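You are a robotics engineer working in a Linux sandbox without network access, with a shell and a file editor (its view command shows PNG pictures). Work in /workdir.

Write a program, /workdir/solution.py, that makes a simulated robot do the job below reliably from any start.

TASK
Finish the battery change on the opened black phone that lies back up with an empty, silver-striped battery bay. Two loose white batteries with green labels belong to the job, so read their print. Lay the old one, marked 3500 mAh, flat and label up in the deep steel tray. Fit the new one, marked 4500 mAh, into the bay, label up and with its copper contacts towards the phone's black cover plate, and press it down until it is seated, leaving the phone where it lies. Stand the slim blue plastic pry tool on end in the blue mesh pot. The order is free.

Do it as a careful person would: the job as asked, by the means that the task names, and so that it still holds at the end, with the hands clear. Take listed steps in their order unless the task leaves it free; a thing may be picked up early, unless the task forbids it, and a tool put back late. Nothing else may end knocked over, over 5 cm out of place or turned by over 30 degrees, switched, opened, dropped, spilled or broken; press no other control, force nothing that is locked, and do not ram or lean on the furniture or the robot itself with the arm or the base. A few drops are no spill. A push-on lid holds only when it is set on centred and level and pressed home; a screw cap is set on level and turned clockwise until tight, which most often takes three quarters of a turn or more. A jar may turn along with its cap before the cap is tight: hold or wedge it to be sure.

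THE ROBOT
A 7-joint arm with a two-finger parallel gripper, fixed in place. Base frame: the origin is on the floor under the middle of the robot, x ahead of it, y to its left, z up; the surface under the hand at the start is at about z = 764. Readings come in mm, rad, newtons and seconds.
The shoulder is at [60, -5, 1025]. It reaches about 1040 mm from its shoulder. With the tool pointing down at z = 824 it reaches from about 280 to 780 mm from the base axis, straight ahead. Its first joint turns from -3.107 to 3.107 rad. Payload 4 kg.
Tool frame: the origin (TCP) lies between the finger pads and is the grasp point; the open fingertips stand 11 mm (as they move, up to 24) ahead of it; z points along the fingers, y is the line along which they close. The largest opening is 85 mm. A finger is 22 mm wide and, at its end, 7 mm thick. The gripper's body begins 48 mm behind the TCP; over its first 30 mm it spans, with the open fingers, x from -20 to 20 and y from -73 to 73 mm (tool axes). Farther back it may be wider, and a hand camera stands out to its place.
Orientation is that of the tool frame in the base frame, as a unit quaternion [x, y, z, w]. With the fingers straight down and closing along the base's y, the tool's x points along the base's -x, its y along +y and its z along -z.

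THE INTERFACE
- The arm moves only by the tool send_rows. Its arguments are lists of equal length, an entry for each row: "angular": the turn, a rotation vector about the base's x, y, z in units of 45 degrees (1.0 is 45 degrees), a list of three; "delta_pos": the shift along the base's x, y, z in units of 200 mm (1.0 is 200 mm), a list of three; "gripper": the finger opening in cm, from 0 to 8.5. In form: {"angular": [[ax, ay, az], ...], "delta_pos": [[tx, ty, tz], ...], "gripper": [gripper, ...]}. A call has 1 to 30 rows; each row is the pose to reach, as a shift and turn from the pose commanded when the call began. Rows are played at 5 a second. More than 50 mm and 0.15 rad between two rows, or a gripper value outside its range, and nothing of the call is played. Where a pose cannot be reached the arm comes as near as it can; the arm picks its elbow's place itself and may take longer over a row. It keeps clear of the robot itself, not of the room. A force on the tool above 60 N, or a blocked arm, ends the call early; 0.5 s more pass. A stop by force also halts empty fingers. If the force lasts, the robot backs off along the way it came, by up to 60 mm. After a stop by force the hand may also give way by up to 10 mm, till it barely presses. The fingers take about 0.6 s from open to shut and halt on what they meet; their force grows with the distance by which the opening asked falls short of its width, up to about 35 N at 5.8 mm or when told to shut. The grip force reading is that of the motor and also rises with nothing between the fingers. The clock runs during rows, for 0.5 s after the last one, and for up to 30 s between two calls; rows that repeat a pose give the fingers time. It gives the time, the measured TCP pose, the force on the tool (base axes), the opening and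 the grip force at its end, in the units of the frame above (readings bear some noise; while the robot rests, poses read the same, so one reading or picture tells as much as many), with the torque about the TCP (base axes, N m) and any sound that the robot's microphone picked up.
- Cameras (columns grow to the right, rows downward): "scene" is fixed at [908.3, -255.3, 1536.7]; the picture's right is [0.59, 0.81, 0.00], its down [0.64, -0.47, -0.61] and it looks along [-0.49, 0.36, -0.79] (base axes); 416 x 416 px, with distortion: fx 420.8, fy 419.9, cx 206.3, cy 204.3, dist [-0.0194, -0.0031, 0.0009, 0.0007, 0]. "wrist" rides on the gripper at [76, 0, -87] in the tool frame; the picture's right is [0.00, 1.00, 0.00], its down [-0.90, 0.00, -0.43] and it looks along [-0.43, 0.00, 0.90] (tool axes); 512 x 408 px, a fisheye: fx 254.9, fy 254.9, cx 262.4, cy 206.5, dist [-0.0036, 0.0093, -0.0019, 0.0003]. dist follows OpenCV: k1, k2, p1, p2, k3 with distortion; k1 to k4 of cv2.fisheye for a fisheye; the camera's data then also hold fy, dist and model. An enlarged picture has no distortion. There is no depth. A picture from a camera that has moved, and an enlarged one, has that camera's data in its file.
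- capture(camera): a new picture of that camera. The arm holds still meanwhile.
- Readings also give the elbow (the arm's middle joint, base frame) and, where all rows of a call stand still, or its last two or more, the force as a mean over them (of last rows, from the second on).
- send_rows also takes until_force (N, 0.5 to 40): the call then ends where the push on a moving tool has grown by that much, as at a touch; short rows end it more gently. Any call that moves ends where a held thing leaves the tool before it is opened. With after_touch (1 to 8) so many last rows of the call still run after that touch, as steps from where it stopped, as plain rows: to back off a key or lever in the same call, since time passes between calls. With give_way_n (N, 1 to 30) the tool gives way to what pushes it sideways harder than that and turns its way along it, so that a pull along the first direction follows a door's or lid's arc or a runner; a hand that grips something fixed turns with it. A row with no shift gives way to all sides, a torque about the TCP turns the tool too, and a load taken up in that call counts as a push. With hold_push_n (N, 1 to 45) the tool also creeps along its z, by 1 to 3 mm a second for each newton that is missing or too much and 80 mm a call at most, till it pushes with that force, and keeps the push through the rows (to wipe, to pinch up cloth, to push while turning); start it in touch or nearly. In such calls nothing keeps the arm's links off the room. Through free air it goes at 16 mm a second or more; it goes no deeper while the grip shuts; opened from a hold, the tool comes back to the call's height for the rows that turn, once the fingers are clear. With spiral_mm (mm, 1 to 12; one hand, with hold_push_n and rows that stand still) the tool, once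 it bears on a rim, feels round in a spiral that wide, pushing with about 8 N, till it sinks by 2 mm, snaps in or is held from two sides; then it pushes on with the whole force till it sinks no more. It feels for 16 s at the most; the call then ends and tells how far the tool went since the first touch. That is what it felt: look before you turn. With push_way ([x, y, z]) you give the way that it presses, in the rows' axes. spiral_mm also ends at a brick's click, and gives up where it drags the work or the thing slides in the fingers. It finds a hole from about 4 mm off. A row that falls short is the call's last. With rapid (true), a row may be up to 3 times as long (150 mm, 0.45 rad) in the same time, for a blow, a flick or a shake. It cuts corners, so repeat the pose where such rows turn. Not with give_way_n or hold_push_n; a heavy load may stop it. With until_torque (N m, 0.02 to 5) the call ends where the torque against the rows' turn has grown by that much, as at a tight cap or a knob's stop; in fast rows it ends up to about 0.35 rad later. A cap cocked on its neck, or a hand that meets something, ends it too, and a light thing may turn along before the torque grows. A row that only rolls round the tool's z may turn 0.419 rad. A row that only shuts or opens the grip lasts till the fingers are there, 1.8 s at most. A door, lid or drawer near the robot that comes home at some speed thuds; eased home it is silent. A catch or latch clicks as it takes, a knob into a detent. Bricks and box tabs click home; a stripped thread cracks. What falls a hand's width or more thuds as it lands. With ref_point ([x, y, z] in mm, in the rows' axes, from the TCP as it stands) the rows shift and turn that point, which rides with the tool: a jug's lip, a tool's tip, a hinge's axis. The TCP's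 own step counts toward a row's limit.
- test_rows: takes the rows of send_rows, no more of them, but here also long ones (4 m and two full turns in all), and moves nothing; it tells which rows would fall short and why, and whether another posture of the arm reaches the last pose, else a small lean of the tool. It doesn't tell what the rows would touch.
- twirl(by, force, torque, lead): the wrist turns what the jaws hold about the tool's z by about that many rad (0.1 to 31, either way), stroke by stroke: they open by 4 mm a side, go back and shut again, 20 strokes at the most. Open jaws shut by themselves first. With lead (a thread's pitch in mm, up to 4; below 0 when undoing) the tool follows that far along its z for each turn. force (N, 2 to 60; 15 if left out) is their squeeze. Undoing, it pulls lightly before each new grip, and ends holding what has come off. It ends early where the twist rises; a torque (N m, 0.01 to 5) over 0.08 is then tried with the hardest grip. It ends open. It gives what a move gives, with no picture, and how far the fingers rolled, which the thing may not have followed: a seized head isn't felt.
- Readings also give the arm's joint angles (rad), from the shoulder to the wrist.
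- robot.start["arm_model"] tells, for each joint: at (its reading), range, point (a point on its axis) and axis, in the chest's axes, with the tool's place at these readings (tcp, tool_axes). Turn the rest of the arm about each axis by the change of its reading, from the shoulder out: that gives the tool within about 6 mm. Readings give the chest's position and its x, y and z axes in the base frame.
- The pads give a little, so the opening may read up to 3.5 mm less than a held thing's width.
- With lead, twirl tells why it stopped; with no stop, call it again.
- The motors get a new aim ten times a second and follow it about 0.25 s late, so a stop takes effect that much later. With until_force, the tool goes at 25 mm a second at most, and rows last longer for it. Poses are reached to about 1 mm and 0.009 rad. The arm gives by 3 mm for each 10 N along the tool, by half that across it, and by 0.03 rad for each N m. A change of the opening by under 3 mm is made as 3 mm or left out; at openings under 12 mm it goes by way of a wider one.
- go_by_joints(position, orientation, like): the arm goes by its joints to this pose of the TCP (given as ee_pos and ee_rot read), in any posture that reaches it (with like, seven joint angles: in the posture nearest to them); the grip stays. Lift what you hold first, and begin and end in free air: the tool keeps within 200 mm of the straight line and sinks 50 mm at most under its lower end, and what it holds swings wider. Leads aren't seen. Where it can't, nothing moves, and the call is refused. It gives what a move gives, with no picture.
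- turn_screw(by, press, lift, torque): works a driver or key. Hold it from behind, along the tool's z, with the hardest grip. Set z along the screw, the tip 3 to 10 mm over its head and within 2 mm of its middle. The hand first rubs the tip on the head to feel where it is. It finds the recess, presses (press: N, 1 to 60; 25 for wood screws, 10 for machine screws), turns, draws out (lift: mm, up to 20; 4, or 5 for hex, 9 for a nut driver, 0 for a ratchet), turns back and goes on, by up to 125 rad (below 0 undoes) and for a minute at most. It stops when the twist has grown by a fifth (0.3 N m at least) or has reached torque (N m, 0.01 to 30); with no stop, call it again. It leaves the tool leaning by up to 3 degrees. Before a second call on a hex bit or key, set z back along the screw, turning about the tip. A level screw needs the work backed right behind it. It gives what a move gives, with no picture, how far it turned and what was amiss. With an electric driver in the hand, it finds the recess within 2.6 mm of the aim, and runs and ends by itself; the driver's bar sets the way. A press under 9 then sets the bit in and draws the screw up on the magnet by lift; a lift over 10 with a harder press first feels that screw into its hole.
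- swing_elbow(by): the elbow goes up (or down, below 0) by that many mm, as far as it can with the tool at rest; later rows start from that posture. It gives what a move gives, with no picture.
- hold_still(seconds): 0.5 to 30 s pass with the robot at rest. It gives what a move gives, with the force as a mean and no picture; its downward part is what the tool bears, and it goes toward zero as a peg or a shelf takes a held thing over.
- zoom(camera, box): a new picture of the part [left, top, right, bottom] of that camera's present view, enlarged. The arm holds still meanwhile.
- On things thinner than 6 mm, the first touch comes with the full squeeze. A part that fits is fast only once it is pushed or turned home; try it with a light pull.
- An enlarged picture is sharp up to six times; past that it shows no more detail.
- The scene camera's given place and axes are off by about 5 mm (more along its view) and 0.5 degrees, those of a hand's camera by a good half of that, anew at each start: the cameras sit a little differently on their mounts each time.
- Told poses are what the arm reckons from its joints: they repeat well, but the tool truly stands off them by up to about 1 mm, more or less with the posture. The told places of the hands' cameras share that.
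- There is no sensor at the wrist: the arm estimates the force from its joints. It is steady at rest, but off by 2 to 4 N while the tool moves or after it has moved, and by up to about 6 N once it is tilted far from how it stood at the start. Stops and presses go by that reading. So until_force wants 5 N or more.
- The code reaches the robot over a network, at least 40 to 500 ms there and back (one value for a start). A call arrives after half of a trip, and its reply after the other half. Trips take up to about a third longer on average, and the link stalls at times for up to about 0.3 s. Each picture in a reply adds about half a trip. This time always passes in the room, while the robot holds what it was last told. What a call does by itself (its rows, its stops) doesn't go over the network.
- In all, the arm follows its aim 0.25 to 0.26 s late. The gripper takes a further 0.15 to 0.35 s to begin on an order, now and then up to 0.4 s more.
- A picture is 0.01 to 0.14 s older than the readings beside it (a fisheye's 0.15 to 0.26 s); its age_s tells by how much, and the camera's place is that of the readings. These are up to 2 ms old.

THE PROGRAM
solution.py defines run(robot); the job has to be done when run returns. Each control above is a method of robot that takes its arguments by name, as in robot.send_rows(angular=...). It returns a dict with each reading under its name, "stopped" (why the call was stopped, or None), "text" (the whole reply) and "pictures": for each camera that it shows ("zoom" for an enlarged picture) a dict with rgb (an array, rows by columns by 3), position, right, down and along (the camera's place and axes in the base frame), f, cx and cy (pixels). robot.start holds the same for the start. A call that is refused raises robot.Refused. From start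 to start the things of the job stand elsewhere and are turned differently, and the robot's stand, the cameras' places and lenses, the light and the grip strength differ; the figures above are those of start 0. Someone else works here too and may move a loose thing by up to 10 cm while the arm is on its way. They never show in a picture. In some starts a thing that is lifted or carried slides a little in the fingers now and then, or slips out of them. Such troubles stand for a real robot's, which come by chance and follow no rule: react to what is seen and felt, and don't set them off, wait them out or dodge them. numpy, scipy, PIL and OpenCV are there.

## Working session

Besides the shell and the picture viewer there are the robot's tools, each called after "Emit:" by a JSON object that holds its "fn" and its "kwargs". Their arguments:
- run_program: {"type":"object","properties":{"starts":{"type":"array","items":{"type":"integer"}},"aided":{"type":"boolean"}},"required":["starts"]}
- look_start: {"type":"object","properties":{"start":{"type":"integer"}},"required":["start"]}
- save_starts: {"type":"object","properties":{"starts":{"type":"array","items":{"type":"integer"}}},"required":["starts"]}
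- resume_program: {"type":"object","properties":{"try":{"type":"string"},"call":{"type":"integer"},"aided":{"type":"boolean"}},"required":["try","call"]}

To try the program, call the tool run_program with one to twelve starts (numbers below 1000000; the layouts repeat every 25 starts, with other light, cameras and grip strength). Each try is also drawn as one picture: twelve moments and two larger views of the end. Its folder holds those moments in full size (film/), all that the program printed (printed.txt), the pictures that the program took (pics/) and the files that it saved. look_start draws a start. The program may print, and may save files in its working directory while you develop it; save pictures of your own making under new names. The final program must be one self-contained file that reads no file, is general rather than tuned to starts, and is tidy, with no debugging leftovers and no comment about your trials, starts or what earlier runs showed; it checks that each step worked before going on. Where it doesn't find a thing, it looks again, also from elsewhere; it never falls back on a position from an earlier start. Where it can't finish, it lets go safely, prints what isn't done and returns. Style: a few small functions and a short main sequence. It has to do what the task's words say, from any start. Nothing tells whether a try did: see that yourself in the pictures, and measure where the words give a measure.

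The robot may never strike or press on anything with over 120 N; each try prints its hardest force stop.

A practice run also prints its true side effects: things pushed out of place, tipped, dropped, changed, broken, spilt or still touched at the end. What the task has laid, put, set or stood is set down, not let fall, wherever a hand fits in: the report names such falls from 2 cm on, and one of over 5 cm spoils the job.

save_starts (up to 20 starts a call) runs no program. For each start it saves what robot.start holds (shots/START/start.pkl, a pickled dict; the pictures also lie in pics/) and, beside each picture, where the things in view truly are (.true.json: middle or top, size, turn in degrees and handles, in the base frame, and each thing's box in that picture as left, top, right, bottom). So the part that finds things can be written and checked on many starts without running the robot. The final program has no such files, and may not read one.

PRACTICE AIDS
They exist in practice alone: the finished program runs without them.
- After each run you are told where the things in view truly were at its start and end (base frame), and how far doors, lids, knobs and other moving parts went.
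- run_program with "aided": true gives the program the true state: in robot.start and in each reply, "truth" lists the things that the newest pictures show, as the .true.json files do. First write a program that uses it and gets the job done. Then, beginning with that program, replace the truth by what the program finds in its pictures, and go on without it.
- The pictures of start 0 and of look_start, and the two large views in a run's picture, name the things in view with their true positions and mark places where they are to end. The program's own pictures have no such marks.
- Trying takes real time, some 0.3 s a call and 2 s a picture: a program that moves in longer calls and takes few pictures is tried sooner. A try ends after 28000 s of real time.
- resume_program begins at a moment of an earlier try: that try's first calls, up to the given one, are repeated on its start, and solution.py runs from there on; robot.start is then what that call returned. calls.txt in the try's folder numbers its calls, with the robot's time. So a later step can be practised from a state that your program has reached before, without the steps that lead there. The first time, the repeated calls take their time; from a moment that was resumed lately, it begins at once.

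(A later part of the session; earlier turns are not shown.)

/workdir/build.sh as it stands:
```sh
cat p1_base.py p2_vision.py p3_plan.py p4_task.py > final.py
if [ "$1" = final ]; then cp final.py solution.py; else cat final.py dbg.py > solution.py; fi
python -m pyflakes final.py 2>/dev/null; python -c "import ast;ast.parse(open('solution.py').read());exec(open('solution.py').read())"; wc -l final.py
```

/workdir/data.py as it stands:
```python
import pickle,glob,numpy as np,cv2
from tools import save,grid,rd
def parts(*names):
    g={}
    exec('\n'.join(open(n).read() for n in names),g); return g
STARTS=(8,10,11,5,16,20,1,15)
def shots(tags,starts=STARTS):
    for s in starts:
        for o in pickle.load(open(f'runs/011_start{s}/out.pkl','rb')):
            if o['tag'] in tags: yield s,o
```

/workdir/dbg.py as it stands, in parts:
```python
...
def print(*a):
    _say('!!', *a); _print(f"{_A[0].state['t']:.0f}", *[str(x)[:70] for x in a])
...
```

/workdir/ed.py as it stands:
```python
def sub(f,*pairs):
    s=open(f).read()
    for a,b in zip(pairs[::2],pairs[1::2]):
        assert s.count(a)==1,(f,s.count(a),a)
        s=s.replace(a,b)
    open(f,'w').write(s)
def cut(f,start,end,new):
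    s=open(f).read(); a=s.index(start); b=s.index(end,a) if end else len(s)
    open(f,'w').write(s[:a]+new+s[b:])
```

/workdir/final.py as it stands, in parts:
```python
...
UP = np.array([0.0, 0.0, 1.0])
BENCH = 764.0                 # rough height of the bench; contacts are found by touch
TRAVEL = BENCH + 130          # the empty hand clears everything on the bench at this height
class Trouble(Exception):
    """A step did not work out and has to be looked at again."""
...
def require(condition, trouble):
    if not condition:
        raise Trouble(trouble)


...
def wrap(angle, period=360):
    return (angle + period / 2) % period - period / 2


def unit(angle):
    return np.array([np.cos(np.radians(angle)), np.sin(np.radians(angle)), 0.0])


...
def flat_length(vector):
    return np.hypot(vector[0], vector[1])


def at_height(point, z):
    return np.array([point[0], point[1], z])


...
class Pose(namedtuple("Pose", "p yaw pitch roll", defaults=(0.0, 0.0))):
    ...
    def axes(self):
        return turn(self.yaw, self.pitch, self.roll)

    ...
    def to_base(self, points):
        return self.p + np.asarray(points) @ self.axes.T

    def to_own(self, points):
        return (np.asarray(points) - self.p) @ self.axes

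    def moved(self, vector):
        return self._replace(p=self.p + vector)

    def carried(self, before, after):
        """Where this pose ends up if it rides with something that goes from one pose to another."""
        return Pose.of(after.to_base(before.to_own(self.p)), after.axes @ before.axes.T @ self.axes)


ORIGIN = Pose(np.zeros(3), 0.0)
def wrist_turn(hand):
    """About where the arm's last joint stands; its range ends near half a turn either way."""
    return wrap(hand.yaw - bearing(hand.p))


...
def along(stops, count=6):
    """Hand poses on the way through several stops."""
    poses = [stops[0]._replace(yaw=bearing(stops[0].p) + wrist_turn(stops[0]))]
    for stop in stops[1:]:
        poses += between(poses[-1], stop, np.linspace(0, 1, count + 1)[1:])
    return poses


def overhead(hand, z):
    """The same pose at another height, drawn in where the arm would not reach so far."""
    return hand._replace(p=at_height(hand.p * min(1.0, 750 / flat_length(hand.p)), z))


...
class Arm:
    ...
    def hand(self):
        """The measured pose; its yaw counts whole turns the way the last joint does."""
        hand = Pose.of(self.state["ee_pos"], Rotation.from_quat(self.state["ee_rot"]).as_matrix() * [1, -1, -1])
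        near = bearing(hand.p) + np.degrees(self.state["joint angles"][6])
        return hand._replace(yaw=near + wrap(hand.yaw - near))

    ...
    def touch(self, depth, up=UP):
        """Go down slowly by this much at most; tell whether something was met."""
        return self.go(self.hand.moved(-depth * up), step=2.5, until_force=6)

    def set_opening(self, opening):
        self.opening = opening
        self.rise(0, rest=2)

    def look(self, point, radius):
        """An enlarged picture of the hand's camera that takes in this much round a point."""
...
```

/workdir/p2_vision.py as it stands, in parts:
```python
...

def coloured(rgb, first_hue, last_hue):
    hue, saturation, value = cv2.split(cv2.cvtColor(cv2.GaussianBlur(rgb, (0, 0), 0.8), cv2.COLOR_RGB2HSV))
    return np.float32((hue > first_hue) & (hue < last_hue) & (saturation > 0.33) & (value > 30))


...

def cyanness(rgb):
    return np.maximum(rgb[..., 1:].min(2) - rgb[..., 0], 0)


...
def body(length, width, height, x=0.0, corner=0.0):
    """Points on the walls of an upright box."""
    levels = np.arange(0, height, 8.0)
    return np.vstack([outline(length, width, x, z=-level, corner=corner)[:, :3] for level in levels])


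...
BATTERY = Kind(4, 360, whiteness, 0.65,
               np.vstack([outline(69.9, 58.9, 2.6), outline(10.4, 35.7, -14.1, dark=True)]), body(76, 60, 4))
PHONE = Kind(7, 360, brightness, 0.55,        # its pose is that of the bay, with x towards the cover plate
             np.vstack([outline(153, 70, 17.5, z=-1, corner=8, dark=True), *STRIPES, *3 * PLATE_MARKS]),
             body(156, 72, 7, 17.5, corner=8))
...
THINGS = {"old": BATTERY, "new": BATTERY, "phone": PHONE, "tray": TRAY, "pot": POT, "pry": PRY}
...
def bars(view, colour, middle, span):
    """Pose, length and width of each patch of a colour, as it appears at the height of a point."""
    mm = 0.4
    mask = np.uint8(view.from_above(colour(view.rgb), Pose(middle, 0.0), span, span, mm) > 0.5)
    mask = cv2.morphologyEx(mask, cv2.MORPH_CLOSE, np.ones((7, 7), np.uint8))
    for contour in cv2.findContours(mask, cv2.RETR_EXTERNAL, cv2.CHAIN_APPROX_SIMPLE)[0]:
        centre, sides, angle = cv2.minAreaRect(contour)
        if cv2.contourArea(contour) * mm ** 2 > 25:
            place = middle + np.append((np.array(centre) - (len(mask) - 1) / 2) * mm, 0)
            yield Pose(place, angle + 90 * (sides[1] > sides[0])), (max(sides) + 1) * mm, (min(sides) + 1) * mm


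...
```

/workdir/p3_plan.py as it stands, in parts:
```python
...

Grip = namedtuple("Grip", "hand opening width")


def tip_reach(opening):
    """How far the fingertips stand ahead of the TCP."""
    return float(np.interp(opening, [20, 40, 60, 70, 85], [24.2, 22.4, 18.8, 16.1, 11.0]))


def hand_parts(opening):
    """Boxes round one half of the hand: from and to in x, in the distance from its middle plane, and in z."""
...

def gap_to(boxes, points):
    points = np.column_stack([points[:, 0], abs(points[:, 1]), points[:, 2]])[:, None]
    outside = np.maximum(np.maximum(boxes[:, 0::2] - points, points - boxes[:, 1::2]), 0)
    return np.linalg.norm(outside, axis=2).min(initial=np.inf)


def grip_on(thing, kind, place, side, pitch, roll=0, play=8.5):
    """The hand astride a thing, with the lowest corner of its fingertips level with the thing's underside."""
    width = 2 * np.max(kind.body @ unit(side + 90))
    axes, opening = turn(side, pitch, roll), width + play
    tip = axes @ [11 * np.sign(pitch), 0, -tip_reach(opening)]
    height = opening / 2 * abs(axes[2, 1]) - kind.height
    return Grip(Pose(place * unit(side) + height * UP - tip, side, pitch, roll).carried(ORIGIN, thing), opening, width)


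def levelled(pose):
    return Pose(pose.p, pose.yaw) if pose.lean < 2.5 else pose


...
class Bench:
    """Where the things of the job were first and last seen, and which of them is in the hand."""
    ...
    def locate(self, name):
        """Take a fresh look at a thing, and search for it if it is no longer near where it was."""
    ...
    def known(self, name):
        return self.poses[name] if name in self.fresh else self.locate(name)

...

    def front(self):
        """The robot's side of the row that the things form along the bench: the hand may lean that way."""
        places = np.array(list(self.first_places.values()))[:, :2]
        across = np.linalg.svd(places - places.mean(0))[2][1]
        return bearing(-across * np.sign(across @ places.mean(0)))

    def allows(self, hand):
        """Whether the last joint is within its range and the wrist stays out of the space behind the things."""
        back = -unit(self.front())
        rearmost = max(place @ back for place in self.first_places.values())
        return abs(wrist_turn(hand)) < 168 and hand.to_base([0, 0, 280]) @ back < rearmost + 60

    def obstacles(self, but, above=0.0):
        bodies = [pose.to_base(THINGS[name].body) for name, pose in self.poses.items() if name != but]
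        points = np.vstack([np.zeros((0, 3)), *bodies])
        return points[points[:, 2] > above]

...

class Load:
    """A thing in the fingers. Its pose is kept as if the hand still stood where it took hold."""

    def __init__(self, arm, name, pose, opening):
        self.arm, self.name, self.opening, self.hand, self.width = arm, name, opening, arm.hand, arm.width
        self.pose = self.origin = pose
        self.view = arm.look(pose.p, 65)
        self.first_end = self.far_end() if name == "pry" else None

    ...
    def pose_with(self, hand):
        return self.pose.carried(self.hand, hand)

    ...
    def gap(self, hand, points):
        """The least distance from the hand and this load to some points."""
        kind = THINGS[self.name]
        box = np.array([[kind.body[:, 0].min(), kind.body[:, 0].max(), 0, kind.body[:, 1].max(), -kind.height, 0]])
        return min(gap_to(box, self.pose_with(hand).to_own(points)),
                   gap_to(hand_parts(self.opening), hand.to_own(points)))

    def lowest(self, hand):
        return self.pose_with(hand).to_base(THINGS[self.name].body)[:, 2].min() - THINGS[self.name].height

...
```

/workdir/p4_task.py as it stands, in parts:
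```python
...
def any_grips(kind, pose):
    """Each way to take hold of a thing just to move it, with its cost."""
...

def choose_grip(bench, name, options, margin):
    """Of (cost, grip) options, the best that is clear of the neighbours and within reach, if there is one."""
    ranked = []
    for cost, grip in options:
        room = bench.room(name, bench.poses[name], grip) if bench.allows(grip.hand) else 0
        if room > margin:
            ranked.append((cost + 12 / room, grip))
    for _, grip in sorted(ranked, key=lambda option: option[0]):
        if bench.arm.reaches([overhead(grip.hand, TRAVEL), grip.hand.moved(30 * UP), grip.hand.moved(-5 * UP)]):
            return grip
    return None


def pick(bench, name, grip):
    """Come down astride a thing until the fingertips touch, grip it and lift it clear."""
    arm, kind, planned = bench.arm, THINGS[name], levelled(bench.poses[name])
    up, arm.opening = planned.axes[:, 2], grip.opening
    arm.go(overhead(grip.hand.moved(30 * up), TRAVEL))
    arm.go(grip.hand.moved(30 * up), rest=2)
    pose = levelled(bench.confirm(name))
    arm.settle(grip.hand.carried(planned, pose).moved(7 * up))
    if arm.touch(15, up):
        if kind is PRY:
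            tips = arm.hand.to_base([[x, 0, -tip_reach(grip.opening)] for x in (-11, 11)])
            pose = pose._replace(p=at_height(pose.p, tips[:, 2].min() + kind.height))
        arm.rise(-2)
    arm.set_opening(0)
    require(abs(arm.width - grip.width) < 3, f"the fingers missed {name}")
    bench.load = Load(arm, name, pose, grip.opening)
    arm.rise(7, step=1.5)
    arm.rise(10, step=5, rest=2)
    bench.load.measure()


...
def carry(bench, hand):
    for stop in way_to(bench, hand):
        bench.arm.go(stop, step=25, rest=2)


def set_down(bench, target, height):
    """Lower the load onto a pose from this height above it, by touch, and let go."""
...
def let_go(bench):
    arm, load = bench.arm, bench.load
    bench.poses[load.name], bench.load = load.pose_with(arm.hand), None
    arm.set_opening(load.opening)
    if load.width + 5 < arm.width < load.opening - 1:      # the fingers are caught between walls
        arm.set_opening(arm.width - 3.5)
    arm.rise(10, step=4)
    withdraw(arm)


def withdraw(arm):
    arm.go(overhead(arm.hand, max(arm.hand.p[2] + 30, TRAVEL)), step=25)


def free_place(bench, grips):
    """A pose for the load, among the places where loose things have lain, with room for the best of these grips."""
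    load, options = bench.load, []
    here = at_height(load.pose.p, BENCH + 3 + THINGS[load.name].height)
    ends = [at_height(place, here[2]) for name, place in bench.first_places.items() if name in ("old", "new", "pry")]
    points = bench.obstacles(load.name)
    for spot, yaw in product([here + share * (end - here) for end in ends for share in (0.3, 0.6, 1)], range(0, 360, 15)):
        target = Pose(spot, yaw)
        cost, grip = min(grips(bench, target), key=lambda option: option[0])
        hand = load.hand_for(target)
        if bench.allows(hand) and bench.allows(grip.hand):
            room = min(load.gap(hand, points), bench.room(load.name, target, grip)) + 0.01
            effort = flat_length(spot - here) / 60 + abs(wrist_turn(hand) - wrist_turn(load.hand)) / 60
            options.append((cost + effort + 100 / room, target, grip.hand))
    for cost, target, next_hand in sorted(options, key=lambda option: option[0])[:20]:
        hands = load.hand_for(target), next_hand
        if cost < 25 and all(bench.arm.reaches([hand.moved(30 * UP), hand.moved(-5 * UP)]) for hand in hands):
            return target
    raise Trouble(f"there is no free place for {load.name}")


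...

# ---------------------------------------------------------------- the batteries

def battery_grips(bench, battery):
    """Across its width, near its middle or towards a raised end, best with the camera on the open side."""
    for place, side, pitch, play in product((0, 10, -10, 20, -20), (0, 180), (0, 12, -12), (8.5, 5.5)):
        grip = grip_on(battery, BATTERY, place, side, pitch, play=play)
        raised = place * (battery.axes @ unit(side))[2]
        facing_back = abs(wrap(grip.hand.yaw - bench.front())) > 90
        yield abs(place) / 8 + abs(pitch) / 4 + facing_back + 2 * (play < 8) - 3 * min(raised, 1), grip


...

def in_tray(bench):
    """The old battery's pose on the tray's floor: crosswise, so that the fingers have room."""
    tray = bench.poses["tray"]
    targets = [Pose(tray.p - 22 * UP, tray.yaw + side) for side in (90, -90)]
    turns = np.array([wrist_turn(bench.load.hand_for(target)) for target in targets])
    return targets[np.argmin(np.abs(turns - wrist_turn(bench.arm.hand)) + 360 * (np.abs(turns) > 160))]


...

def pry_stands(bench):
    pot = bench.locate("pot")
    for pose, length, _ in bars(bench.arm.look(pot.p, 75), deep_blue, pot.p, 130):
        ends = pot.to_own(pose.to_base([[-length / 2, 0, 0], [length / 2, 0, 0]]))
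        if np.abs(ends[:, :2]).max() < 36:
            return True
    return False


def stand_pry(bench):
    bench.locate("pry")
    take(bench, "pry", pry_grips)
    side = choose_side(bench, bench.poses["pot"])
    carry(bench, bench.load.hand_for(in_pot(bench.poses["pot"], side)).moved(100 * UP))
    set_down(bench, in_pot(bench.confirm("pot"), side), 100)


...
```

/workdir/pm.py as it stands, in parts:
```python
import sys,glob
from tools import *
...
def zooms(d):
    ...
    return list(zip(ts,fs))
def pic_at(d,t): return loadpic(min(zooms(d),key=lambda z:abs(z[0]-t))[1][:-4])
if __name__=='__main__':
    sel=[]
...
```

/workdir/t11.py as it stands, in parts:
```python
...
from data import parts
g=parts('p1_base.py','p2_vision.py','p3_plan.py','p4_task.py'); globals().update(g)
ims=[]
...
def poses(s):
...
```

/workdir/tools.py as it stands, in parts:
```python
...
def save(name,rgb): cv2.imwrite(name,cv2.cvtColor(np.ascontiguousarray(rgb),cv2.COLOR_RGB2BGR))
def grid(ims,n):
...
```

View /workdir/view/a.png

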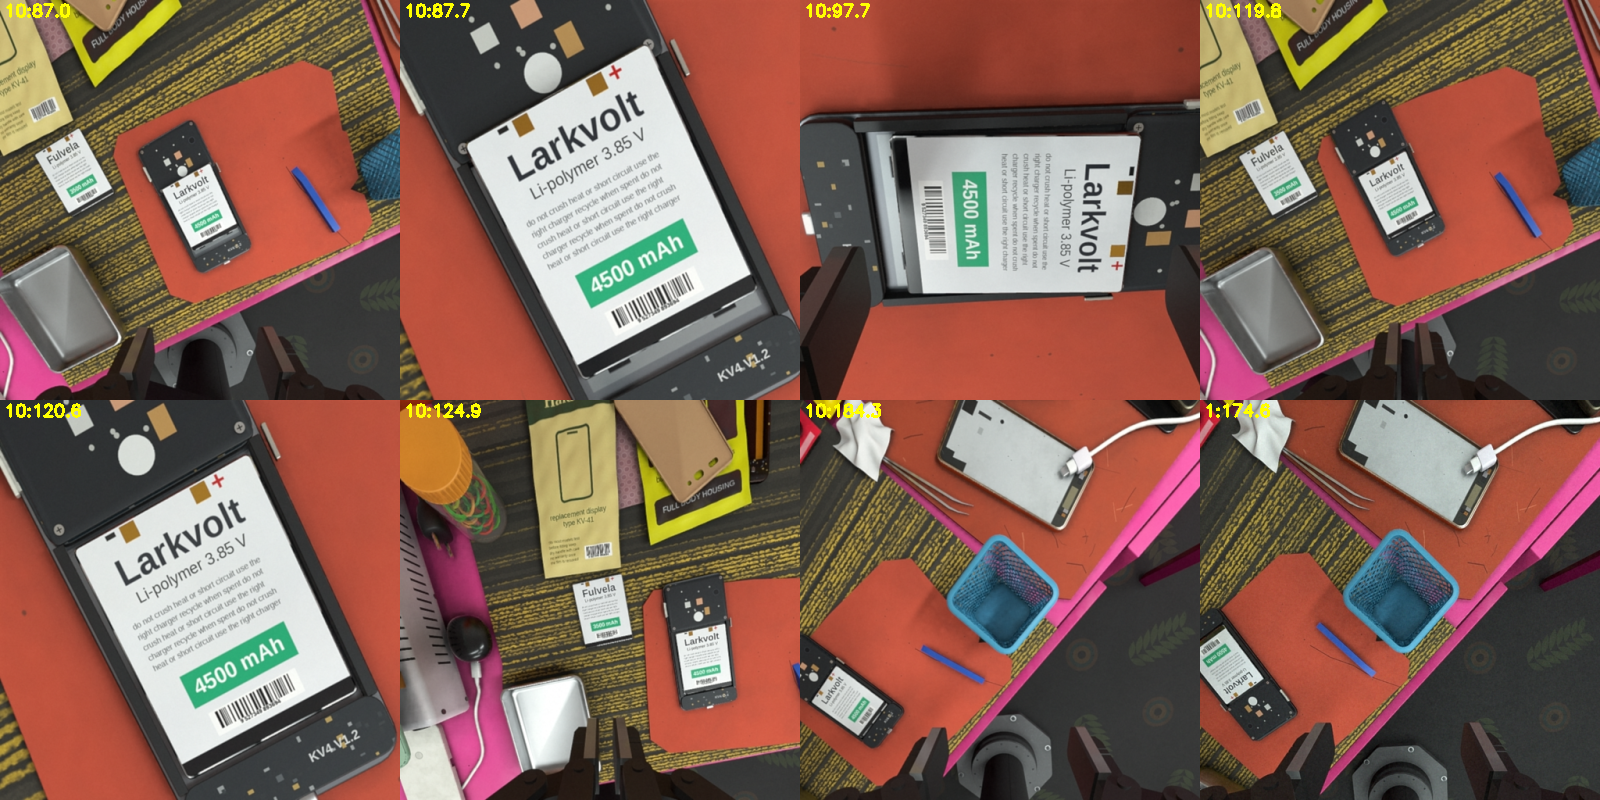

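```bash
cd /workdir && cat > t17.py <<'EOF'
from pm import *
from data import parts
globals().update(parts('p1_base.py','p2_vision.py'))
ims=[];ms=[]
for d,t in (('015_start1',470),('015_start4',266),('015_start6',275),('014_start0',999),('014_start2',999),('016_start1',999),('016_start3',999),('016_start5',999),('016_start10',999)):
    if d=='015_start1':
        t=[float(l.split()[0]) for l in open(f'runs/{d}/log.txt') if 'locate pot' in l][-1]+2
    rgb=pic_at(d,t)['rgb'].astype(np.float32)
    h,s,v=cv2.split(cv2.cvtColor(cv2.GaussianBlur(rgb,(0,0),0.8),cv2.COLOR_RGB2HSV))
    m1=(h>213)&(h<250)&(s>.33)&(v>30); m2=(h>213)&(h<240)&(s>.55)&(v>25)
    ims.append(cv2.resize(rgb.astype(np.uint8),(200,200),interpolation=cv2.INTER_AREA))
    ms.append(cv2.resize(np.dstack([m1*255,m2*255,m2*255]).astype(np.uint8),(200,200),interpolation=cv2.INTER_AREA))
    o=cv2.morphologyEx(m1.astype(np.uint8),cv2.MORPH_OPEN,np.ones((7,7),np.uint8))>0
    print(d,o.sum(),*( [np.percentile(x[o],[5,50,95]).round(2) for x in (h,s,v)] if o.any() else []))
save('view/a.png',grid(ims+ms,9))
EOF
python t17.py; cut -c1-150 runs/016_start5/log.txt | sed -n '6,22p'
```

```text
015_start1 2267 [213.91 218.94 222.6 ] [0.65 0.79 0.81] [101.82 145.53 167.75]
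015_start4 2489 [214.75 219.37 220.39] [0.7  0.8  0.83] [ 71.34 109.93 133.79]
015_start6 2549 [214.66 220.54 221.15] [0.72 0.82 0.84] [ 81.06 127.35 156.2 ]
014_start0 2948 [215.08 221.5  233.41] [0.55 0.76 0.78] [ 63.18 123.87 144.31]
014_start2 3065 [215.29 220.81 222.42] [0.67 0.77 0.82] [ 60.76 115.34 148.17]
016_start1 2664 [220.79 221.67 237.99] [0.45 0.68 0.73] [139.68 177.71 210.65]
016_start3 463 [221.89 222.55 239.8 ] [0.54 0.75 0.76] [114.59 168.19 171.08]
016_start5 844 [223.01 223.3  233.22] [0.47 0.64 0.66] [168.12 206.29 208.36]
016_start10 2285 [220.91 222.25 239.87] [0.46 0.71 0.72] [145.66 178.86 196.07]
33 locate new -> [747.   89.6 768.7] 45.3 -0.6 0.6 
33 new_is_in_bay -> False [  78.2 -104.1   -3.9] 0.2 -0.6 0.6
33 choose_grip new 3 -> None 
33 choose_grip new 1.5 -> [747.   89.6 776.4] -44.7 0.0 0.0 open 83 
41 confirm new -> [747.1  89.8 768.3] 45.3 0.1 -0.1 
48 touch 15 [0. 0. 1.] -> True hand [746.7  90.5 777.4] -44.7 -0.1 -0.3 w 85.2 F [-1.  -0.6  2.5] 
51 set_opening 0 -> None hand [747.5  88.6 781.2] -44.9 -0.2 -0.5 w 76.0 F [-1.7 -1.2  6.9] 
55 measure -> None in hand [  0.    0.3 -13.1] 90.0 -0.5 0.3 w 76.0
!! trouble: there is no free place for new
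!! trouble while getting clear: stopped in row 4: the held thing left the tool
66 set_opening 73.2 -> None hand [744.4  88.5 797.2] -44.9 -0.2 -0.5 w 73.2 F [-3.1  0.3  0.3] 
71 locate new -> [749.6  93.3 768.5] 44.6 -0.7 0.1 
71 new_is_in_bay -> False [  81.7 -103.2   -4.3] -0.9 -0.7 0.1
71 choose_grip new 3 -> None 
71 choose_grip new 1.5 -> [749.6  93.3 776.2] 134.6 0.0 0.0 open 83 
80 confirm new -> [749.2  93.2 768.3] 44.7 -0.3 0.1 
87 touch 15 [0. 0. 1.] -> True hand [748.8  93.5 778.3] 134.6 -0.0 0.3 w 83.5 F [-0.3 -0.8  0.6] 
```

View /workdir/view/a.png

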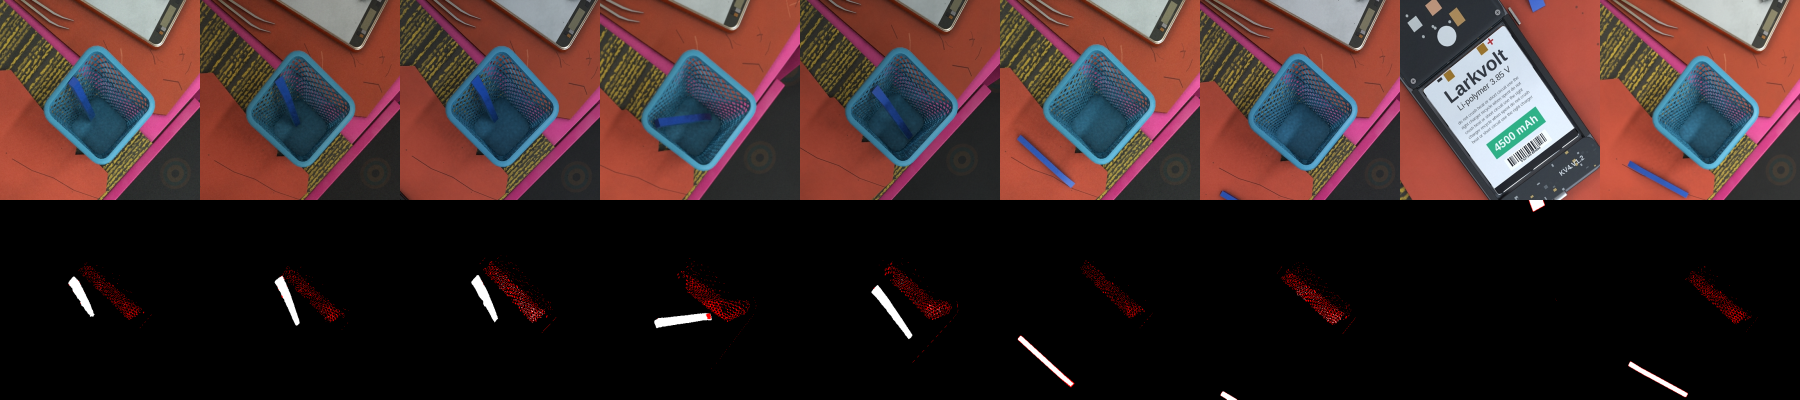

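```bash
cd /workdir && python - <<'EOF'
from ed import *
cut('p2_vision.py','def coloured','def cyanness','''def coloured(rgb, first_hue, last_hue, least_saturation):
    hue, saturation, value = cv2.split(cv2.cvtColor(cv2.GaussianBlur(rgb, (0, 0), 0.8), cv2.COLOR_RGB2HSV))
    return np.float32((hue > first_hue) & (hue < last_hue) & (saturation > least_saturation) & (value > 30))


def deep_blue(rgb):
    return coloured(rgb, 213, 242, 0.45)


def green(rgb):
    return cv2.morphologyEx(coloured(rgb, 130, 175, 0.3), cv2.MORPH_CLOSE, np.ones((3, 3)))


''')
sub('p2_vision.py','    mask = cv2.morphologyEx(mask, cv2.MORPH_CLOSE, np.ones((7, 7), np.uint8))\n','')

cut('p3_plan.py','Grip = namedtuple','def tip_reach','''# rise: how far the lower of the two gripped spots lies above the thing's middle
Grip = namedtuple("Grip", "hand opening width rise")


''')
sub('p3_plan.py','def gap_to(','''def box_round(kind):
    low, high = kind.body.min(0), kind.body.max(0)
    return np.array([[low[0], high[0], 0, high[1], -kind.height, 0]])


def gap_to(''',
'''    height = opening / 2 * abs(axes[2, 1]) - kind.height
    return Grip(Pose(place * unit(side) + height * UP - tip, side, pitch, roll).carried(ORIGIN, thing), opening, width)
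''','''    hand = Pose(place * unit(side) + (opening / 2 * abs(axes[2, 1]) - kind.height) * UP - tip, side, pitch, roll)
    spots = thing.to_base([place * unit(side) + width / 2 * unit(side + a) for a in (90, -90)])
    return Grip(hand.carried(ORIGIN, thing), opening, width, spots[:, 2].min() - thing.p[2])
''')
cut('p3_plan.py','    def obstacles(','class Load','''    def on_phone(self, pose):
        return "phone" in self.poses and not gap_to(box_round(PHONE), self.poses["phone"].to_own([pose.p]) * [1, 1, 0])

    def obstacles(self, *but):
        bodies = [pose.to_base(THINGS[name].body) for name, pose in self.poses.items() if name not in but]
        return np.vstack([np.zeros((0, 3)), *bodies])

    def space(self, name, pose):
        """The least distance to the other things if a thing lay at this pose."""
        points = pose.to_base(THINGS[name].body)
        return min(gap_to(box_round(THINGS[other]), place.to_own(points))
                   for other, place in self.poses.items() if other != name)

    def room(self, name, pose, grip):
        """The least distance to the other things as the hand comes down on a thing at this pose."""
        points = self.obstacles(name, "phone" if self.on_phone(pose) else None)
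        points = points[pose.to_own(points)[:, 2] > 1.5 - THINGS[name].height]
        hands = along([overhead(grip.hand.moved(30 * pose.axes[:, 2]), TRAVEL), grip.hand])
        return min(gap_to(hand_parts(grip.opening), hand.to_own(points)) for hand in hands)


''')
cut('p3_plan.py','''        kind = THINGS[self.name]
        box =''','    def lowest','''        return min(gap_to(box_round(THINGS[self.name]), self.pose_with(hand).to_own(points)),
                   gap_to(hand_parts(self.opening), hand.to_own(points)))

''')

cut('p4_task.py','def choose_grip(','def pick(','''def choose_grip(bench, name, options, margin):
    """Of (cost, grip) options, the best that is clear of the neighbours and within reach, if there is one."""
    pose, ranked = levelled(bench.poses[name]), []
    for cost, grip in options:
        sunk = max(1.3 - grip.rise, 0) if bench.on_phone(pose) else 0      # it may lie partly in the bay
        room = bench.room(name, pose, grip) if bench.allows(grip.hand) and sunk < 1.8 else 0
        if room > margin:
            ranked.append((cost + 4 * sunk + 12 / room, grip))
    for _, grip in sorted(ranked, key=lambda option: option[0]):
        if bench.arm.reaches([overhead(grip.hand, TRAVEL), grip.hand.moved(30 * UP), grip.hand.moved(-5 * UP)]):
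            return grip
    return None


''')
sub('p4_task.py','    if arm.touch(15, up):','    if arm.touch(15 if pose.lean < 8 else 10, up):',
'''    arm.set_opening(0)
    require(abs(arm.width - grip.width)''','''    arm.set_opening(max(grip.width - 8.5, 0))
    require(abs(arm.width - grip.width)''',
'''    bench.poses[load.name], bench.load = load.pose_with(arm.hand), None
    arm.set_opening(load.opening)
''','''    bench.unload()
    arm.set_opening(load.opening)
''')
sub('p3_plan.py','    def front(self):','''    def unload(self):
        """The load leaves the hand about here; where it comes to rest has yet to be seen."""
        self.poses[self.load.name] = self.load.pose_with(self.arm.hand)
        self.fresh.discard(self.load.name)
        self.load = None

    def front(self):''')
cut('p4_task.py','def free_place(','# ---------------------------------------------------------------- the batteries','''def free_place(bench, name, grip, grips):
    """A pose among the things where one held with this grip can be laid, with room for the best of those grips."""
    pose, options = levelled(bench.poses[name]), []
    ways = [(place - pose.p) * share for place in bench.first_places.values() for share in (0.15, 0.3, 0.6, 1)]
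    for way, yaw in product(ways, range(0, 360, 15)):
        target = Pose(at_height(pose.p + way, BENCH + 3 + THINGS[name].height), yaw)
        laying, space = grip._replace(hand=grip.hand.carried(pose, target)), bench.space(name, target)
        if space > 12 and bench.allows(laying.hand):
            cost, taking = min(grips(bench, target), key=lambda option: option[0])
            room = min(space, bench.room(name, target, laying), bench.room(name, target, taking))
            effort = flat_length(way) / 60 + abs(wrist_turn(laying.hand) - wrist_turn(grip.hand)) / 60
            if room > 8 and bench.allows(taking.hand):
                options.append((cost + effort + 100 / room, target, (laying.hand, taking.hand)))
    for _, target, hands in sorted(options, key=lambda option: option[0])[:40]:
        if all(bench.arm.reaches([hand.moved(30 * UP), hand.moved(-5 * UP)]) for hand in hands):
            return target
    raise Trouble(f"there is no free place for {name}")


def take(bench, name, grips):
    """Pick a thing up with one of the grips that its job needs; where it is hemmed in, first lay it out in the open."""
    pose, margin = levelled(bench.known(name)), 7 if name == "pry" else 3
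    grip = choose_grip(bench, name, grips(bench, pose), margin)
    if not grip:
        grip = choose_grip(bench, name, any_grips(THINGS[name], pose), margin / 2)
        require(grip, f"there is no room to take hold of {name}")
        target = free_place(bench, name, grip, grips)
        pick(bench, name, grip)
        set_down(bench, target, 13)
        grip = choose_grip(bench, name, grips(bench, levelled(bench.locate(name))), margin)
        require(grip, f"{name} is still hemmed in")
    pick(bench, name, grip)


def recover(bench):
    """After a trouble: put back what is still held and take the hand clear."""
    arm, load = bench.arm, bench.load
    if load and load.held:
        carry(bench, load.hand.moved(15 * UP))
        arm.touch(30)
        return let_go(bench)
    if load:
        bench.unload()
    if arm.width > arm.opening + 3:
        arm.set_opening(min(arm.width + 7, 85))
    withdraw(arm)


''')
cut('p4_task.py','def battery_grips(','def in_tray','''def battery_grips(bench, battery, sides=(0, 180)):
    """Best across its width, near its middle, with room to spare and with the camera on the open side."""
    for place, side, pitch, play in product((0, 10, -10, 20, -20), sides, (0, 12, -12), (8.5, 5.5)):
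        grip = grip_on(battery, BATTERY, place, side, pitch, play=play)
        facing_back = abs(wrap(grip.hand.yaw - bench.front())) > 90
        yield abs(place) / 8 + abs(pitch) / 4 + side % 180 / 30 + 2 * (play < 8) + facing_back, grip


def bay_grips(bench, battery):
    """Those grips with which the wrist can also turn the battery to match the bay."""
    return [(cost, grip) for cost, grip in battery_grips(bench, battery, (0, 90, 180, 270))
            if bench.allows(grip.hand.carried(battery, bench.poses["phone"]))]


''')
cut('p4_task.py','def pry_stands(','    take(bench, "pry"','''def pry_stands(bench):
    if "pry" in bench.fresh:      # it was last seen lying on the bench
        return False
    pot = bench.locate("pot")
    for pose, length, _ in bars(bench.arm.look(pot.p, 75), deep_blue, pot.p, 130):
        ends = pot.to_own(pose.to_base([[-length / 2, 0, 0], [length / 2, 0, 0]]))
        if length > 10 and np.abs(ends[:, :2]).max() < 38:
            return True
    return False


def stand_pry(bench):
    bench.locate("pot")
    bench.locate("pry")
''')
EOF
sh build.sh
cat > t13.py <<'EOF'
from t11 import *
import time
class FA:
    def reaches(s,stops):
        return all(flat_length(h.to_base([0,0,310]))<786 for h in stops)
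def d(g,p): return f"{p.to_own(g.hand.p)[:2].round()}/{wrap(g.hand.yaw):.0f}/{g.hand.pitch:.0f}/{g.hand.roll:.0f}/{g.opening:.0f}"
for s in range(25):
    o,t=poses(s)
    if 'pot' not in o: o['pot']=Pose(np.array([728,-77,852.]),-45)
    if 'new' not in o: o['new']=Pose(o['old'].p+[132,-172,3],45.)
    if 'tray' not in o: o['tray']=Pose(o['old'].p+[-155,-70,26],45.)
    b=Bench(FA()); b.poses=dict(o); b.first_places={n:p.p for n,p in o.items()}
    line=f"{s:2d}"
    for n,gr,m in (('new',bay_grips,3),('old',battery_grips,3),('pry',pry_grips,7)):
        t0=time.time()
        g=choose_grip(b,n,gr(b,o[n]),m)
        if g:
            if n=='new' and (g.opening!=68.5 or g.hand.lean>1): line+=f" {n} {d(g,o[n])} r{b.room(n,o[n],g):.0f}"
        else:
            g=choose_grip(b,n,any_grips(THINGS[n],o[n]),m/2)
            line+=f" {n} stage {d(g,o[n])} r{b.room(n,o[n],g):.0f}"
            tg=free_place(b,n,g,gr); b.poses[n]=tg; g2=choose_grip(b,n,gr(b,tg),m)
            line+=f" -> {np.round(tg.p-o[n].p)[:2]} turn {wrap(tg.yaw-o[n].yaw):.0f} r{b.room(n,tg,g2):.0f} {time.time()-t0:.1f}s"
        b.poses[n]=o['phone'] if n=='new' else o['tray'].moved(-22*UP)
    if len(line)>3: print(line)
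EOF
python t13.py
```

```text
958 final.py
 1 new [0. 0.]/135/0/0/85 r19 pry stage [37. -0.]/-136/-24/-0/15 r13 -> [-33.  31.] turn 1 r19 4.8s
 4 pry stage [0. 0.]/71/0/0/15 r29 -> [-5. 17.] turn -26 r32 7.0s
 5 new [0. 0.]/135/0/0/85 r23 pry stage [0. 0.]/35/0/0/15 r6 -> [ 34. -30.] turn -5 r26 4.0s
 6 pry stage [-37.   0.]/-118/-24/0/15 r9 -> [-7. 17.] turn 133 r26 4.2s
 7 pry stage [0. 0.]/77/0/0/15 r28 -> [0. 0.] turn -32 r23 5.7s
 8 new [ 7. -0.]/-135/12/0/68 r24
 9 pry stage [0. 0.]/85/0/0/15 r23 -> [-9. 12.] turn -40 r22 6.4s
10 pry stage [-37.  -0.]/-124/-24/0/15 r18 -> [-32.  30.] turn -11 r29 5.3s
11 pry stage [0. 0.]/-85/0/0/15 r19 -> [-8. 40.] turn -50 r28 7.1s
13 pry stage [0. 0.]/64/0/0/15 r10 -> [-2. 18.] turn -19 r31 7.0s
19 pry stage [0. 0.]/-80/0/0/15 r20 -> [-4. 17.] turn -55 r30 6.7s
20 pry stage [37.  4.]/-121/-24/10/15 r14 -> [ 77. 115.] turn 121 r34 4.2s
23 pry stage [37. -0.]/-112/0/0/15 r23 -> [-22.  27.] turn -23 r22 6.7s
```

```bash
cd /workdir && python - <<'EOF'
from ed import *
sub('p4_task.py','cost, taking = min(grips(bench, target), key=lambda option: option[0])','cost, taking = min(grips(bench, target), key=lambda option: option[0], default=(np.inf, laying))')
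EOF
sh build.sh
```

```text
958 final.py
```

Emit:
{"fn": "run_program", "kwargs": {"starts": [5,10,20]}}

```text
start 5: the program ran to its end; ended at 259 s after 151 calls; force stops 0; side effects: none; picture: runs/017_start5/film.png
truly, at the start (base frame, mm): old 3500 mAh battery middle [615.0, 262.0, 766.0], turned -45.0 degrees; inside of the steel wash tray top [468.0, 191.0, 767.0], turned 33.0 degrees; smartphone middle [629.0, 120.0, 770.0], turned -45.0 degrees; pry tool middle [713.0, 120.0, 770.0], turned -55.0 degrees; blue tool pot top [728.0, -77.0, 767.0], turned -45.0 degrees; small work mat top [658.0, 73.0, 767.0], turned -45.0 degrees; mesh tool pot middle [728.0, -77.0, 808.0], turned -45.0 degrees; board shield middle [664.0, 155.0, 773.0], turned -45.0 degrees; steel wash tray middle [468.0, 191.0, 779.0], turned 33.0 degrees; new 4500 mAh battery middle [747.0, 90.0, 769.0], turned -45.0 degrees; shallow bench drawer middle [584.0, 178.0, 707.0], slid to 0.0 (shut 0.0, open 270.0); bent tweezers middle [870.0, 1.0, 765.0], turned -36.0 degrees; bent tweezer leg middle [876.0, 1.0, 765.0], turned to -0.0 degrees (shut 0.0, open 5.0); display frame middle [881.0, -105.0, 767.0], turned -32.0 degrees; thick usb plug middle [871.0, -170.0, 774.0], turned 25.0 degrees; heat button middle [398.0, 358.0, 819.0], slid to -0.0 (shut 0.0, open 2.0)
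truly, at the end (base frame, mm): old 3500 mAh battery middle [468.0, 191.0, 770.0], turned 33.0 degrees; inside of the steel wash tray top [468.0, 191.0, 767.0], turned 33.0 degrees; smartphone middle [630.0, 121.0, 770.0], turned -45.0 degrees; pry tool middle [744.0, -64.0, 811.0], turned -45.0 degrees; blue tool pot top [728.0, -78.0, 767.0], turned -45.0 degrees; mesh tool pot middle [728.0, -78.0, 808.0], turned -45.0 degrees; small work mat top [659.0, 73.0, 767.0], turned -45.0 degrees; new 4500 mAh battery middle [618.0, 108.0, 772.0], turned -45.0 degrees; board shield middle [665.0, 155.0, 773.0], turned -45.0 degrees; bent tweezers middle [870.0, 1.0, 765.0], turned -36.0 degrees; display frame middle [881.0, -105.0, 767.0], turned -32.0 degrees; bent tweezer leg middle [876.0, 1.0, 765.0], turned to -0.0 degrees (shut 0.0, open 5.0); thick usb plug middle [871.0, -170.0, 774.0], turned 25.0 degrees; shallow bench drawer middle [584.0, 178.0, 707.0], slid to 0.0 (shut 0.0, open 270.0); steel wash tray middle [468.0, 191.0, 779.0], turned 33.0 degrees; crumpled tissue middle [916.0, 53.0, 773.0], its own corners [[879.0, 49.0, 764.0], [923.0, 21.0, 765.0], [957.0, 57.0, 772.0], [913.0, 88.0, 768.0]], 86% lying open
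truly, parts that move: shallow bench drawer slides from 0 (shut) to 270 (open) mm: 0 at the start, 0 to 0 on the way, 0 at the end; bent tweezer leg turns from 0 (shut) to 5 (open) degrees: -0 at the start, -0 to -0 on the way, -0 at the end; heat button slides from 0 (shut) to 2 (open) mm: -0 at the start, -0 to -0 on the way, -0 at the end; vacuum button slides from 0 (shut) to 2 (open) mm: -0 at the start, -0 to -0 on the way, -0 at the end; sixty degree key slides from 0 (shut) to 2 (open) mm: -0 at the start, -0 to -0 on the way, -0 at the end; earbud case lid turns from 0 (shut) to 100 (open) degrees: -0 at the start, -0 to -0 on the way, -0 at the end; white phone charging port slides from 0 (shut) to 0 (open) mm: 0 at the start, 0 to 0 on the way, 0 at the end; white phone power key slides from 0 (shut) to 0 (open) mm: -0 at the start, -0 to -0 on the way, -0 at the end
257 all done

start 10: the program ran to its end; ended at 571 s after 276 calls; force stops 0; side effects: none; picture: runs/017_start10/film.png
truly, at the start (base frame, mm): old 3500 mAh battery middle [438.0, 297.0, 766.0], turned -45.0 degrees; inside of the steel wash tray top [283.0, 269.0, 767.0], turned 45.0 degrees; smartphone middle [452.0, 156.0, 770.0], turned -45.0 degrees; pry tool middle [495.0, 25.0, 770.0], turned 146.0 degrees; blue tool pot top [552.0, -42.0, 767.0], turned -45.0 degrees; spare parts box middle [557.0, 433.0, 1024.0], turned -44.0 degrees; spare parts box middle [560.0, 436.0, 997.0], turned -44.0 degrees; spare parts box middle [560.0, 436.0, 970.0], turned -45.0 degrees; spare parts box middle [624.0, 368.0, 1024.0], turned -45.0 degrees; spare parts box middle [627.0, 370.0, 997.0], turned -46.0 degrees; spare parts box middle [487.0, 506.0,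 1021.0], turned -44.0 degrees; spare parts box middle [626.0, 371.0, 970.0], turned -45.0 degrees; spare parts box middle [495.0, 502.0, 970.0], turned -44.0 degrees; spare parts box middle [488.0, 509.0, 996.0], turned -45.0 degrees; jar lid middle [450.0, 470.0, 847.0], turned -45.0 degrees; spare parts box middle [695.0, 302.0, 970.0], turned -45.0 degrees
truly, at the end (base frame, mm): old 3500 mAh battery middle [282.0, 269.0, 770.0], turned 46.0 degrees; inside of the steel wash tray top [282.0, 269.0, 767.0], turned 45.0 degrees; smartphone middle [453.0, 156.0, 770.0], turned -45.0 degrees; pry tool middle [566.0, -29.0, 811.0], turned 135.0 degrees; blue tool pot top [552.0, -42.0, 767.0], turned -45.0 degrees; steel wash tray middle [282.0, 269.0, 779.0], turned 45.0 degrees; heat button middle [221.0, 393.0, 819.0], slid to -0.0 (shut 0.0, open 2.0); vacuum button middle [222.0, 391.0, 792.0], slid to -0.0 (shut 0.0, open 2.0); usb plug middle [291.0, 393.0, 767.0], turned -57.0 degrees; earbud case lid middle [322.0, 415.0, 779.0], turned to -0.0 degrees (shut 0.0, open 100.0); earbud case middle [322.0, 415.0, 767.0], turned -45.0 degrees; phone back cover middle [118.0, 374.0, 767.0], turned -45.0 degrees; perforated silicone pad middle [245.0, 498.0, 863.0], turned -45.0 degrees; new 4500 mAh battery middle [440.0, 143.0, 772.0], turned -45.0 degrees; sim tray middle [472.0, 207.0, 771.0], turned 45.0 degrees; shallow bench drawer middle [407.0, 213.0, 707.0], slid to 0.0 (shut 0.0, open 270.0)
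truly, parts that move: bent tweezer leg turns from 0 (shut) to 5 (open) degrees: -0 at the start, -0 to -0 on the way, -0 at the end; earbud case lid turns from 0 (shut) to 100 (open) degrees: -0 at the start, -0 to -0 on the way, -0 at the end; vacuum button slides from 0 (shut) to 2 (open) mm: -0 at the start, -0 to -0 on the way, -0 at the end; shallow bench drawer slides from 0 (shut) to 270 (open) mm: 0 at the start, 0 to 0 on the way, 0 at the end; white phone charging port slides from 0 (shut) to 0 (open) mm: 0 at the start, 0 to 0 on the way, 0 at the end; white phone power key slides from 0 (shut) to 0 (open) mm: -0 at the start, -0 to -0 on the way, -0 at the end; heat button slides from 0 (shut) to 2 (open) mm: -0 at the start, -0 to -0 on the way, -0 at the end; earbud case charging port slides from 0 (shut) to 0 (open) mm: 0 at the start, 0 to 0 on the way, 0 at the end
80 trouble: stopped in row 4: the held thing left the tool
201 trouble: stopped in row 8: the held thing left the tool
227 trouble: the fingers missed old
229 trouble while getting clear: stopped in row 3: the held thing left the tool
259 trouble: the fingers missed old
261 trouble while getting clear: stopped in row 3: the held thing left the tool
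291 trouble: the fingers missed old
293 trouble while getting clear: stopped in row 3: the held thing left the tool
452 trouble: the fingers missed old
453 trouble while getting clear: stopped in row 3: the held thing left the tool
471 trouble: old is not where it was
514 trouble: stopped in row 7: the held thing left the tool
568 all done

start 20: the program ran to its end; ended at 636 s after 386 calls; force stops 1, the hardest at 60 N; side effects: display pack was pushed out of place; picture: runs/017_start20/film.png
truly, at the start (base frame, mm): old 3500 mAh battery middle [650.0, 227.0, 766.0], turned -45.0 degrees; inside of the steel wash tray top [474.0, 168.0, 767.0], turned 93.0 degrees; smartphone middle [620.0, 55.0, 770.0], turned 54.0 degrees; pry tool middle [705.0, -60.0, 770.0], turned -31.0 degrees; blue tool pot top [764.0, -113.0, 767.0], turned -45.0 degrees; perforated silicone pad middle [457.0, 427.0, 863.0], turned -45.0 degrees; long usb lead middle [288.0, 523.0, 836.0]; phone back cover middle [330.0, 304.0, 767.0], turned -45.0 degrees; flat usb-a plug of the hanging lead middle [419.0, 655.0, 977.0], turned -45.0 degrees; screen separator middle [502.0, 468.0, 814.0], turned -45.0 degrees; usb plug middle [503.0, 323.0, 767.0], turned -57.0 degrees; earbud case lid middle [534.0, 344.0, 779.0], turned to -0.0 degrees (shut 0.0, open 100.0); separator cord middle [537.0, 517.0, 836.0]; wristwatch middle [535.0, 628.0, 1031.0], turned -45.0 degrees; usb charger middle [444.0, 679.0, 977.0], turned -45.0 degrees; earbud case middle [534.0, 344.0, 767.0], turned -45.0 degrees
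truly, at the end (base frame, mm): old 3500 mAh battery middle [605.0, 180.0, 766.0], turned 43.0 degrees; inside of the steel wash tray top [474.0, 168.0, 767.0], turned 93.0 degrees; smartphone middle [620.0, 55.0, 770.0], turned 54.0 degrees; pry tool middle [759.0, -113.0, 797.0], turned 90.0 degrees; blue tool pot top [764.0, -113.0, 767.0], turned -45.0 degrees; tiny screw middle [617.0, 95.0, 773.0], turned 54.0 degrees; white phone power key middle [626.0, 97.0, 771.0], slid to -0.0 (shut 0.0, open 0.0); board shield middle [581.0, 83.0, 773.0], turned 54.0 degrees; display pack middle [690.0, 275.0, 773.0], turned -50.0 degrees; steel wash tray middle [474.0, 168.0, 779.0], turned 93.0 degrees; new 4500 mAh battery middle [635.0, 44.0, 772.0], turned 54.0 degrees; shallow bench drawer middle [619.0, 143.0, 707.0], slid to 0.0 (shut 0.0, open 270.0); small work mat top [693.0, 37.0, 767.0], turned -45.0 degrees; earbud case lid middle [534.0, 344.0, 779.0], turned to -0.0 degrees (shut 0.0, open 100.0); usb plug middle [503.0, 323.0, 767.0], turned -57.0 degrees; earbud case middle [534.0, 344.0, 767.0], turned -45.0 degrees
truly, parts that move: earbud case lid turns from 0 (shut) to 100 (open) degrees: -0 at the start, -0 to -0 on the way, -0 at the end; vacuum button slides from 0 (shut) to 2 (open) mm: -0 at the start, -0 to -0 on the way, -0 at the end; shallow bench drawer slides from 0 (shut) to 270 (open) mm: 0 at the start, 0 to 0 on the way, 0 at the end; heat button slides from 0 (shut) to 2 (open) mm: -0 at the start, -0 to -0 on the way, -0 at the end; white phone power key slides from 0 (shut) to 0 (open) mm: -0 at the start, -0 to -0 on the way, -0 at the end; white phone charging port slides from 0 (shut) to 0 (open) mm: 0 at the start, 0 to 0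 on the way, 0 at the end; bent tweezer leg turns from 0 (shut) to 5 (open) degrees: -0 at the start, -0 to -0 on the way, -0 at the end
55 trouble: stopped in row 6: the held thing left the tool
83 trouble: stopped in row 5: the held thing left the tool
179 trouble: stopped in row 12: the held thing left the tool
245 trouble: the fingers missed old
268 trouble: the fingers missed old
290 trouble: the fingers missed old
340 trouble: pry is still hemmed in
440 trouble: stopped in row 10: the held thing left the tool
468 trouble: the fingers missed old
491 trouble: stopped in row 1: the force on the tool passed its limit at 60 N (the 
515 trouble: the fingers missed old
538 trouble: the fingers missed old
562 trouble: the fingers missed old
586 trouble: the fingers missed old
610 trouble: the fingers missed old
634 trouble: the fingers missed old
636 not done: the old battery does not lie in the tray
```

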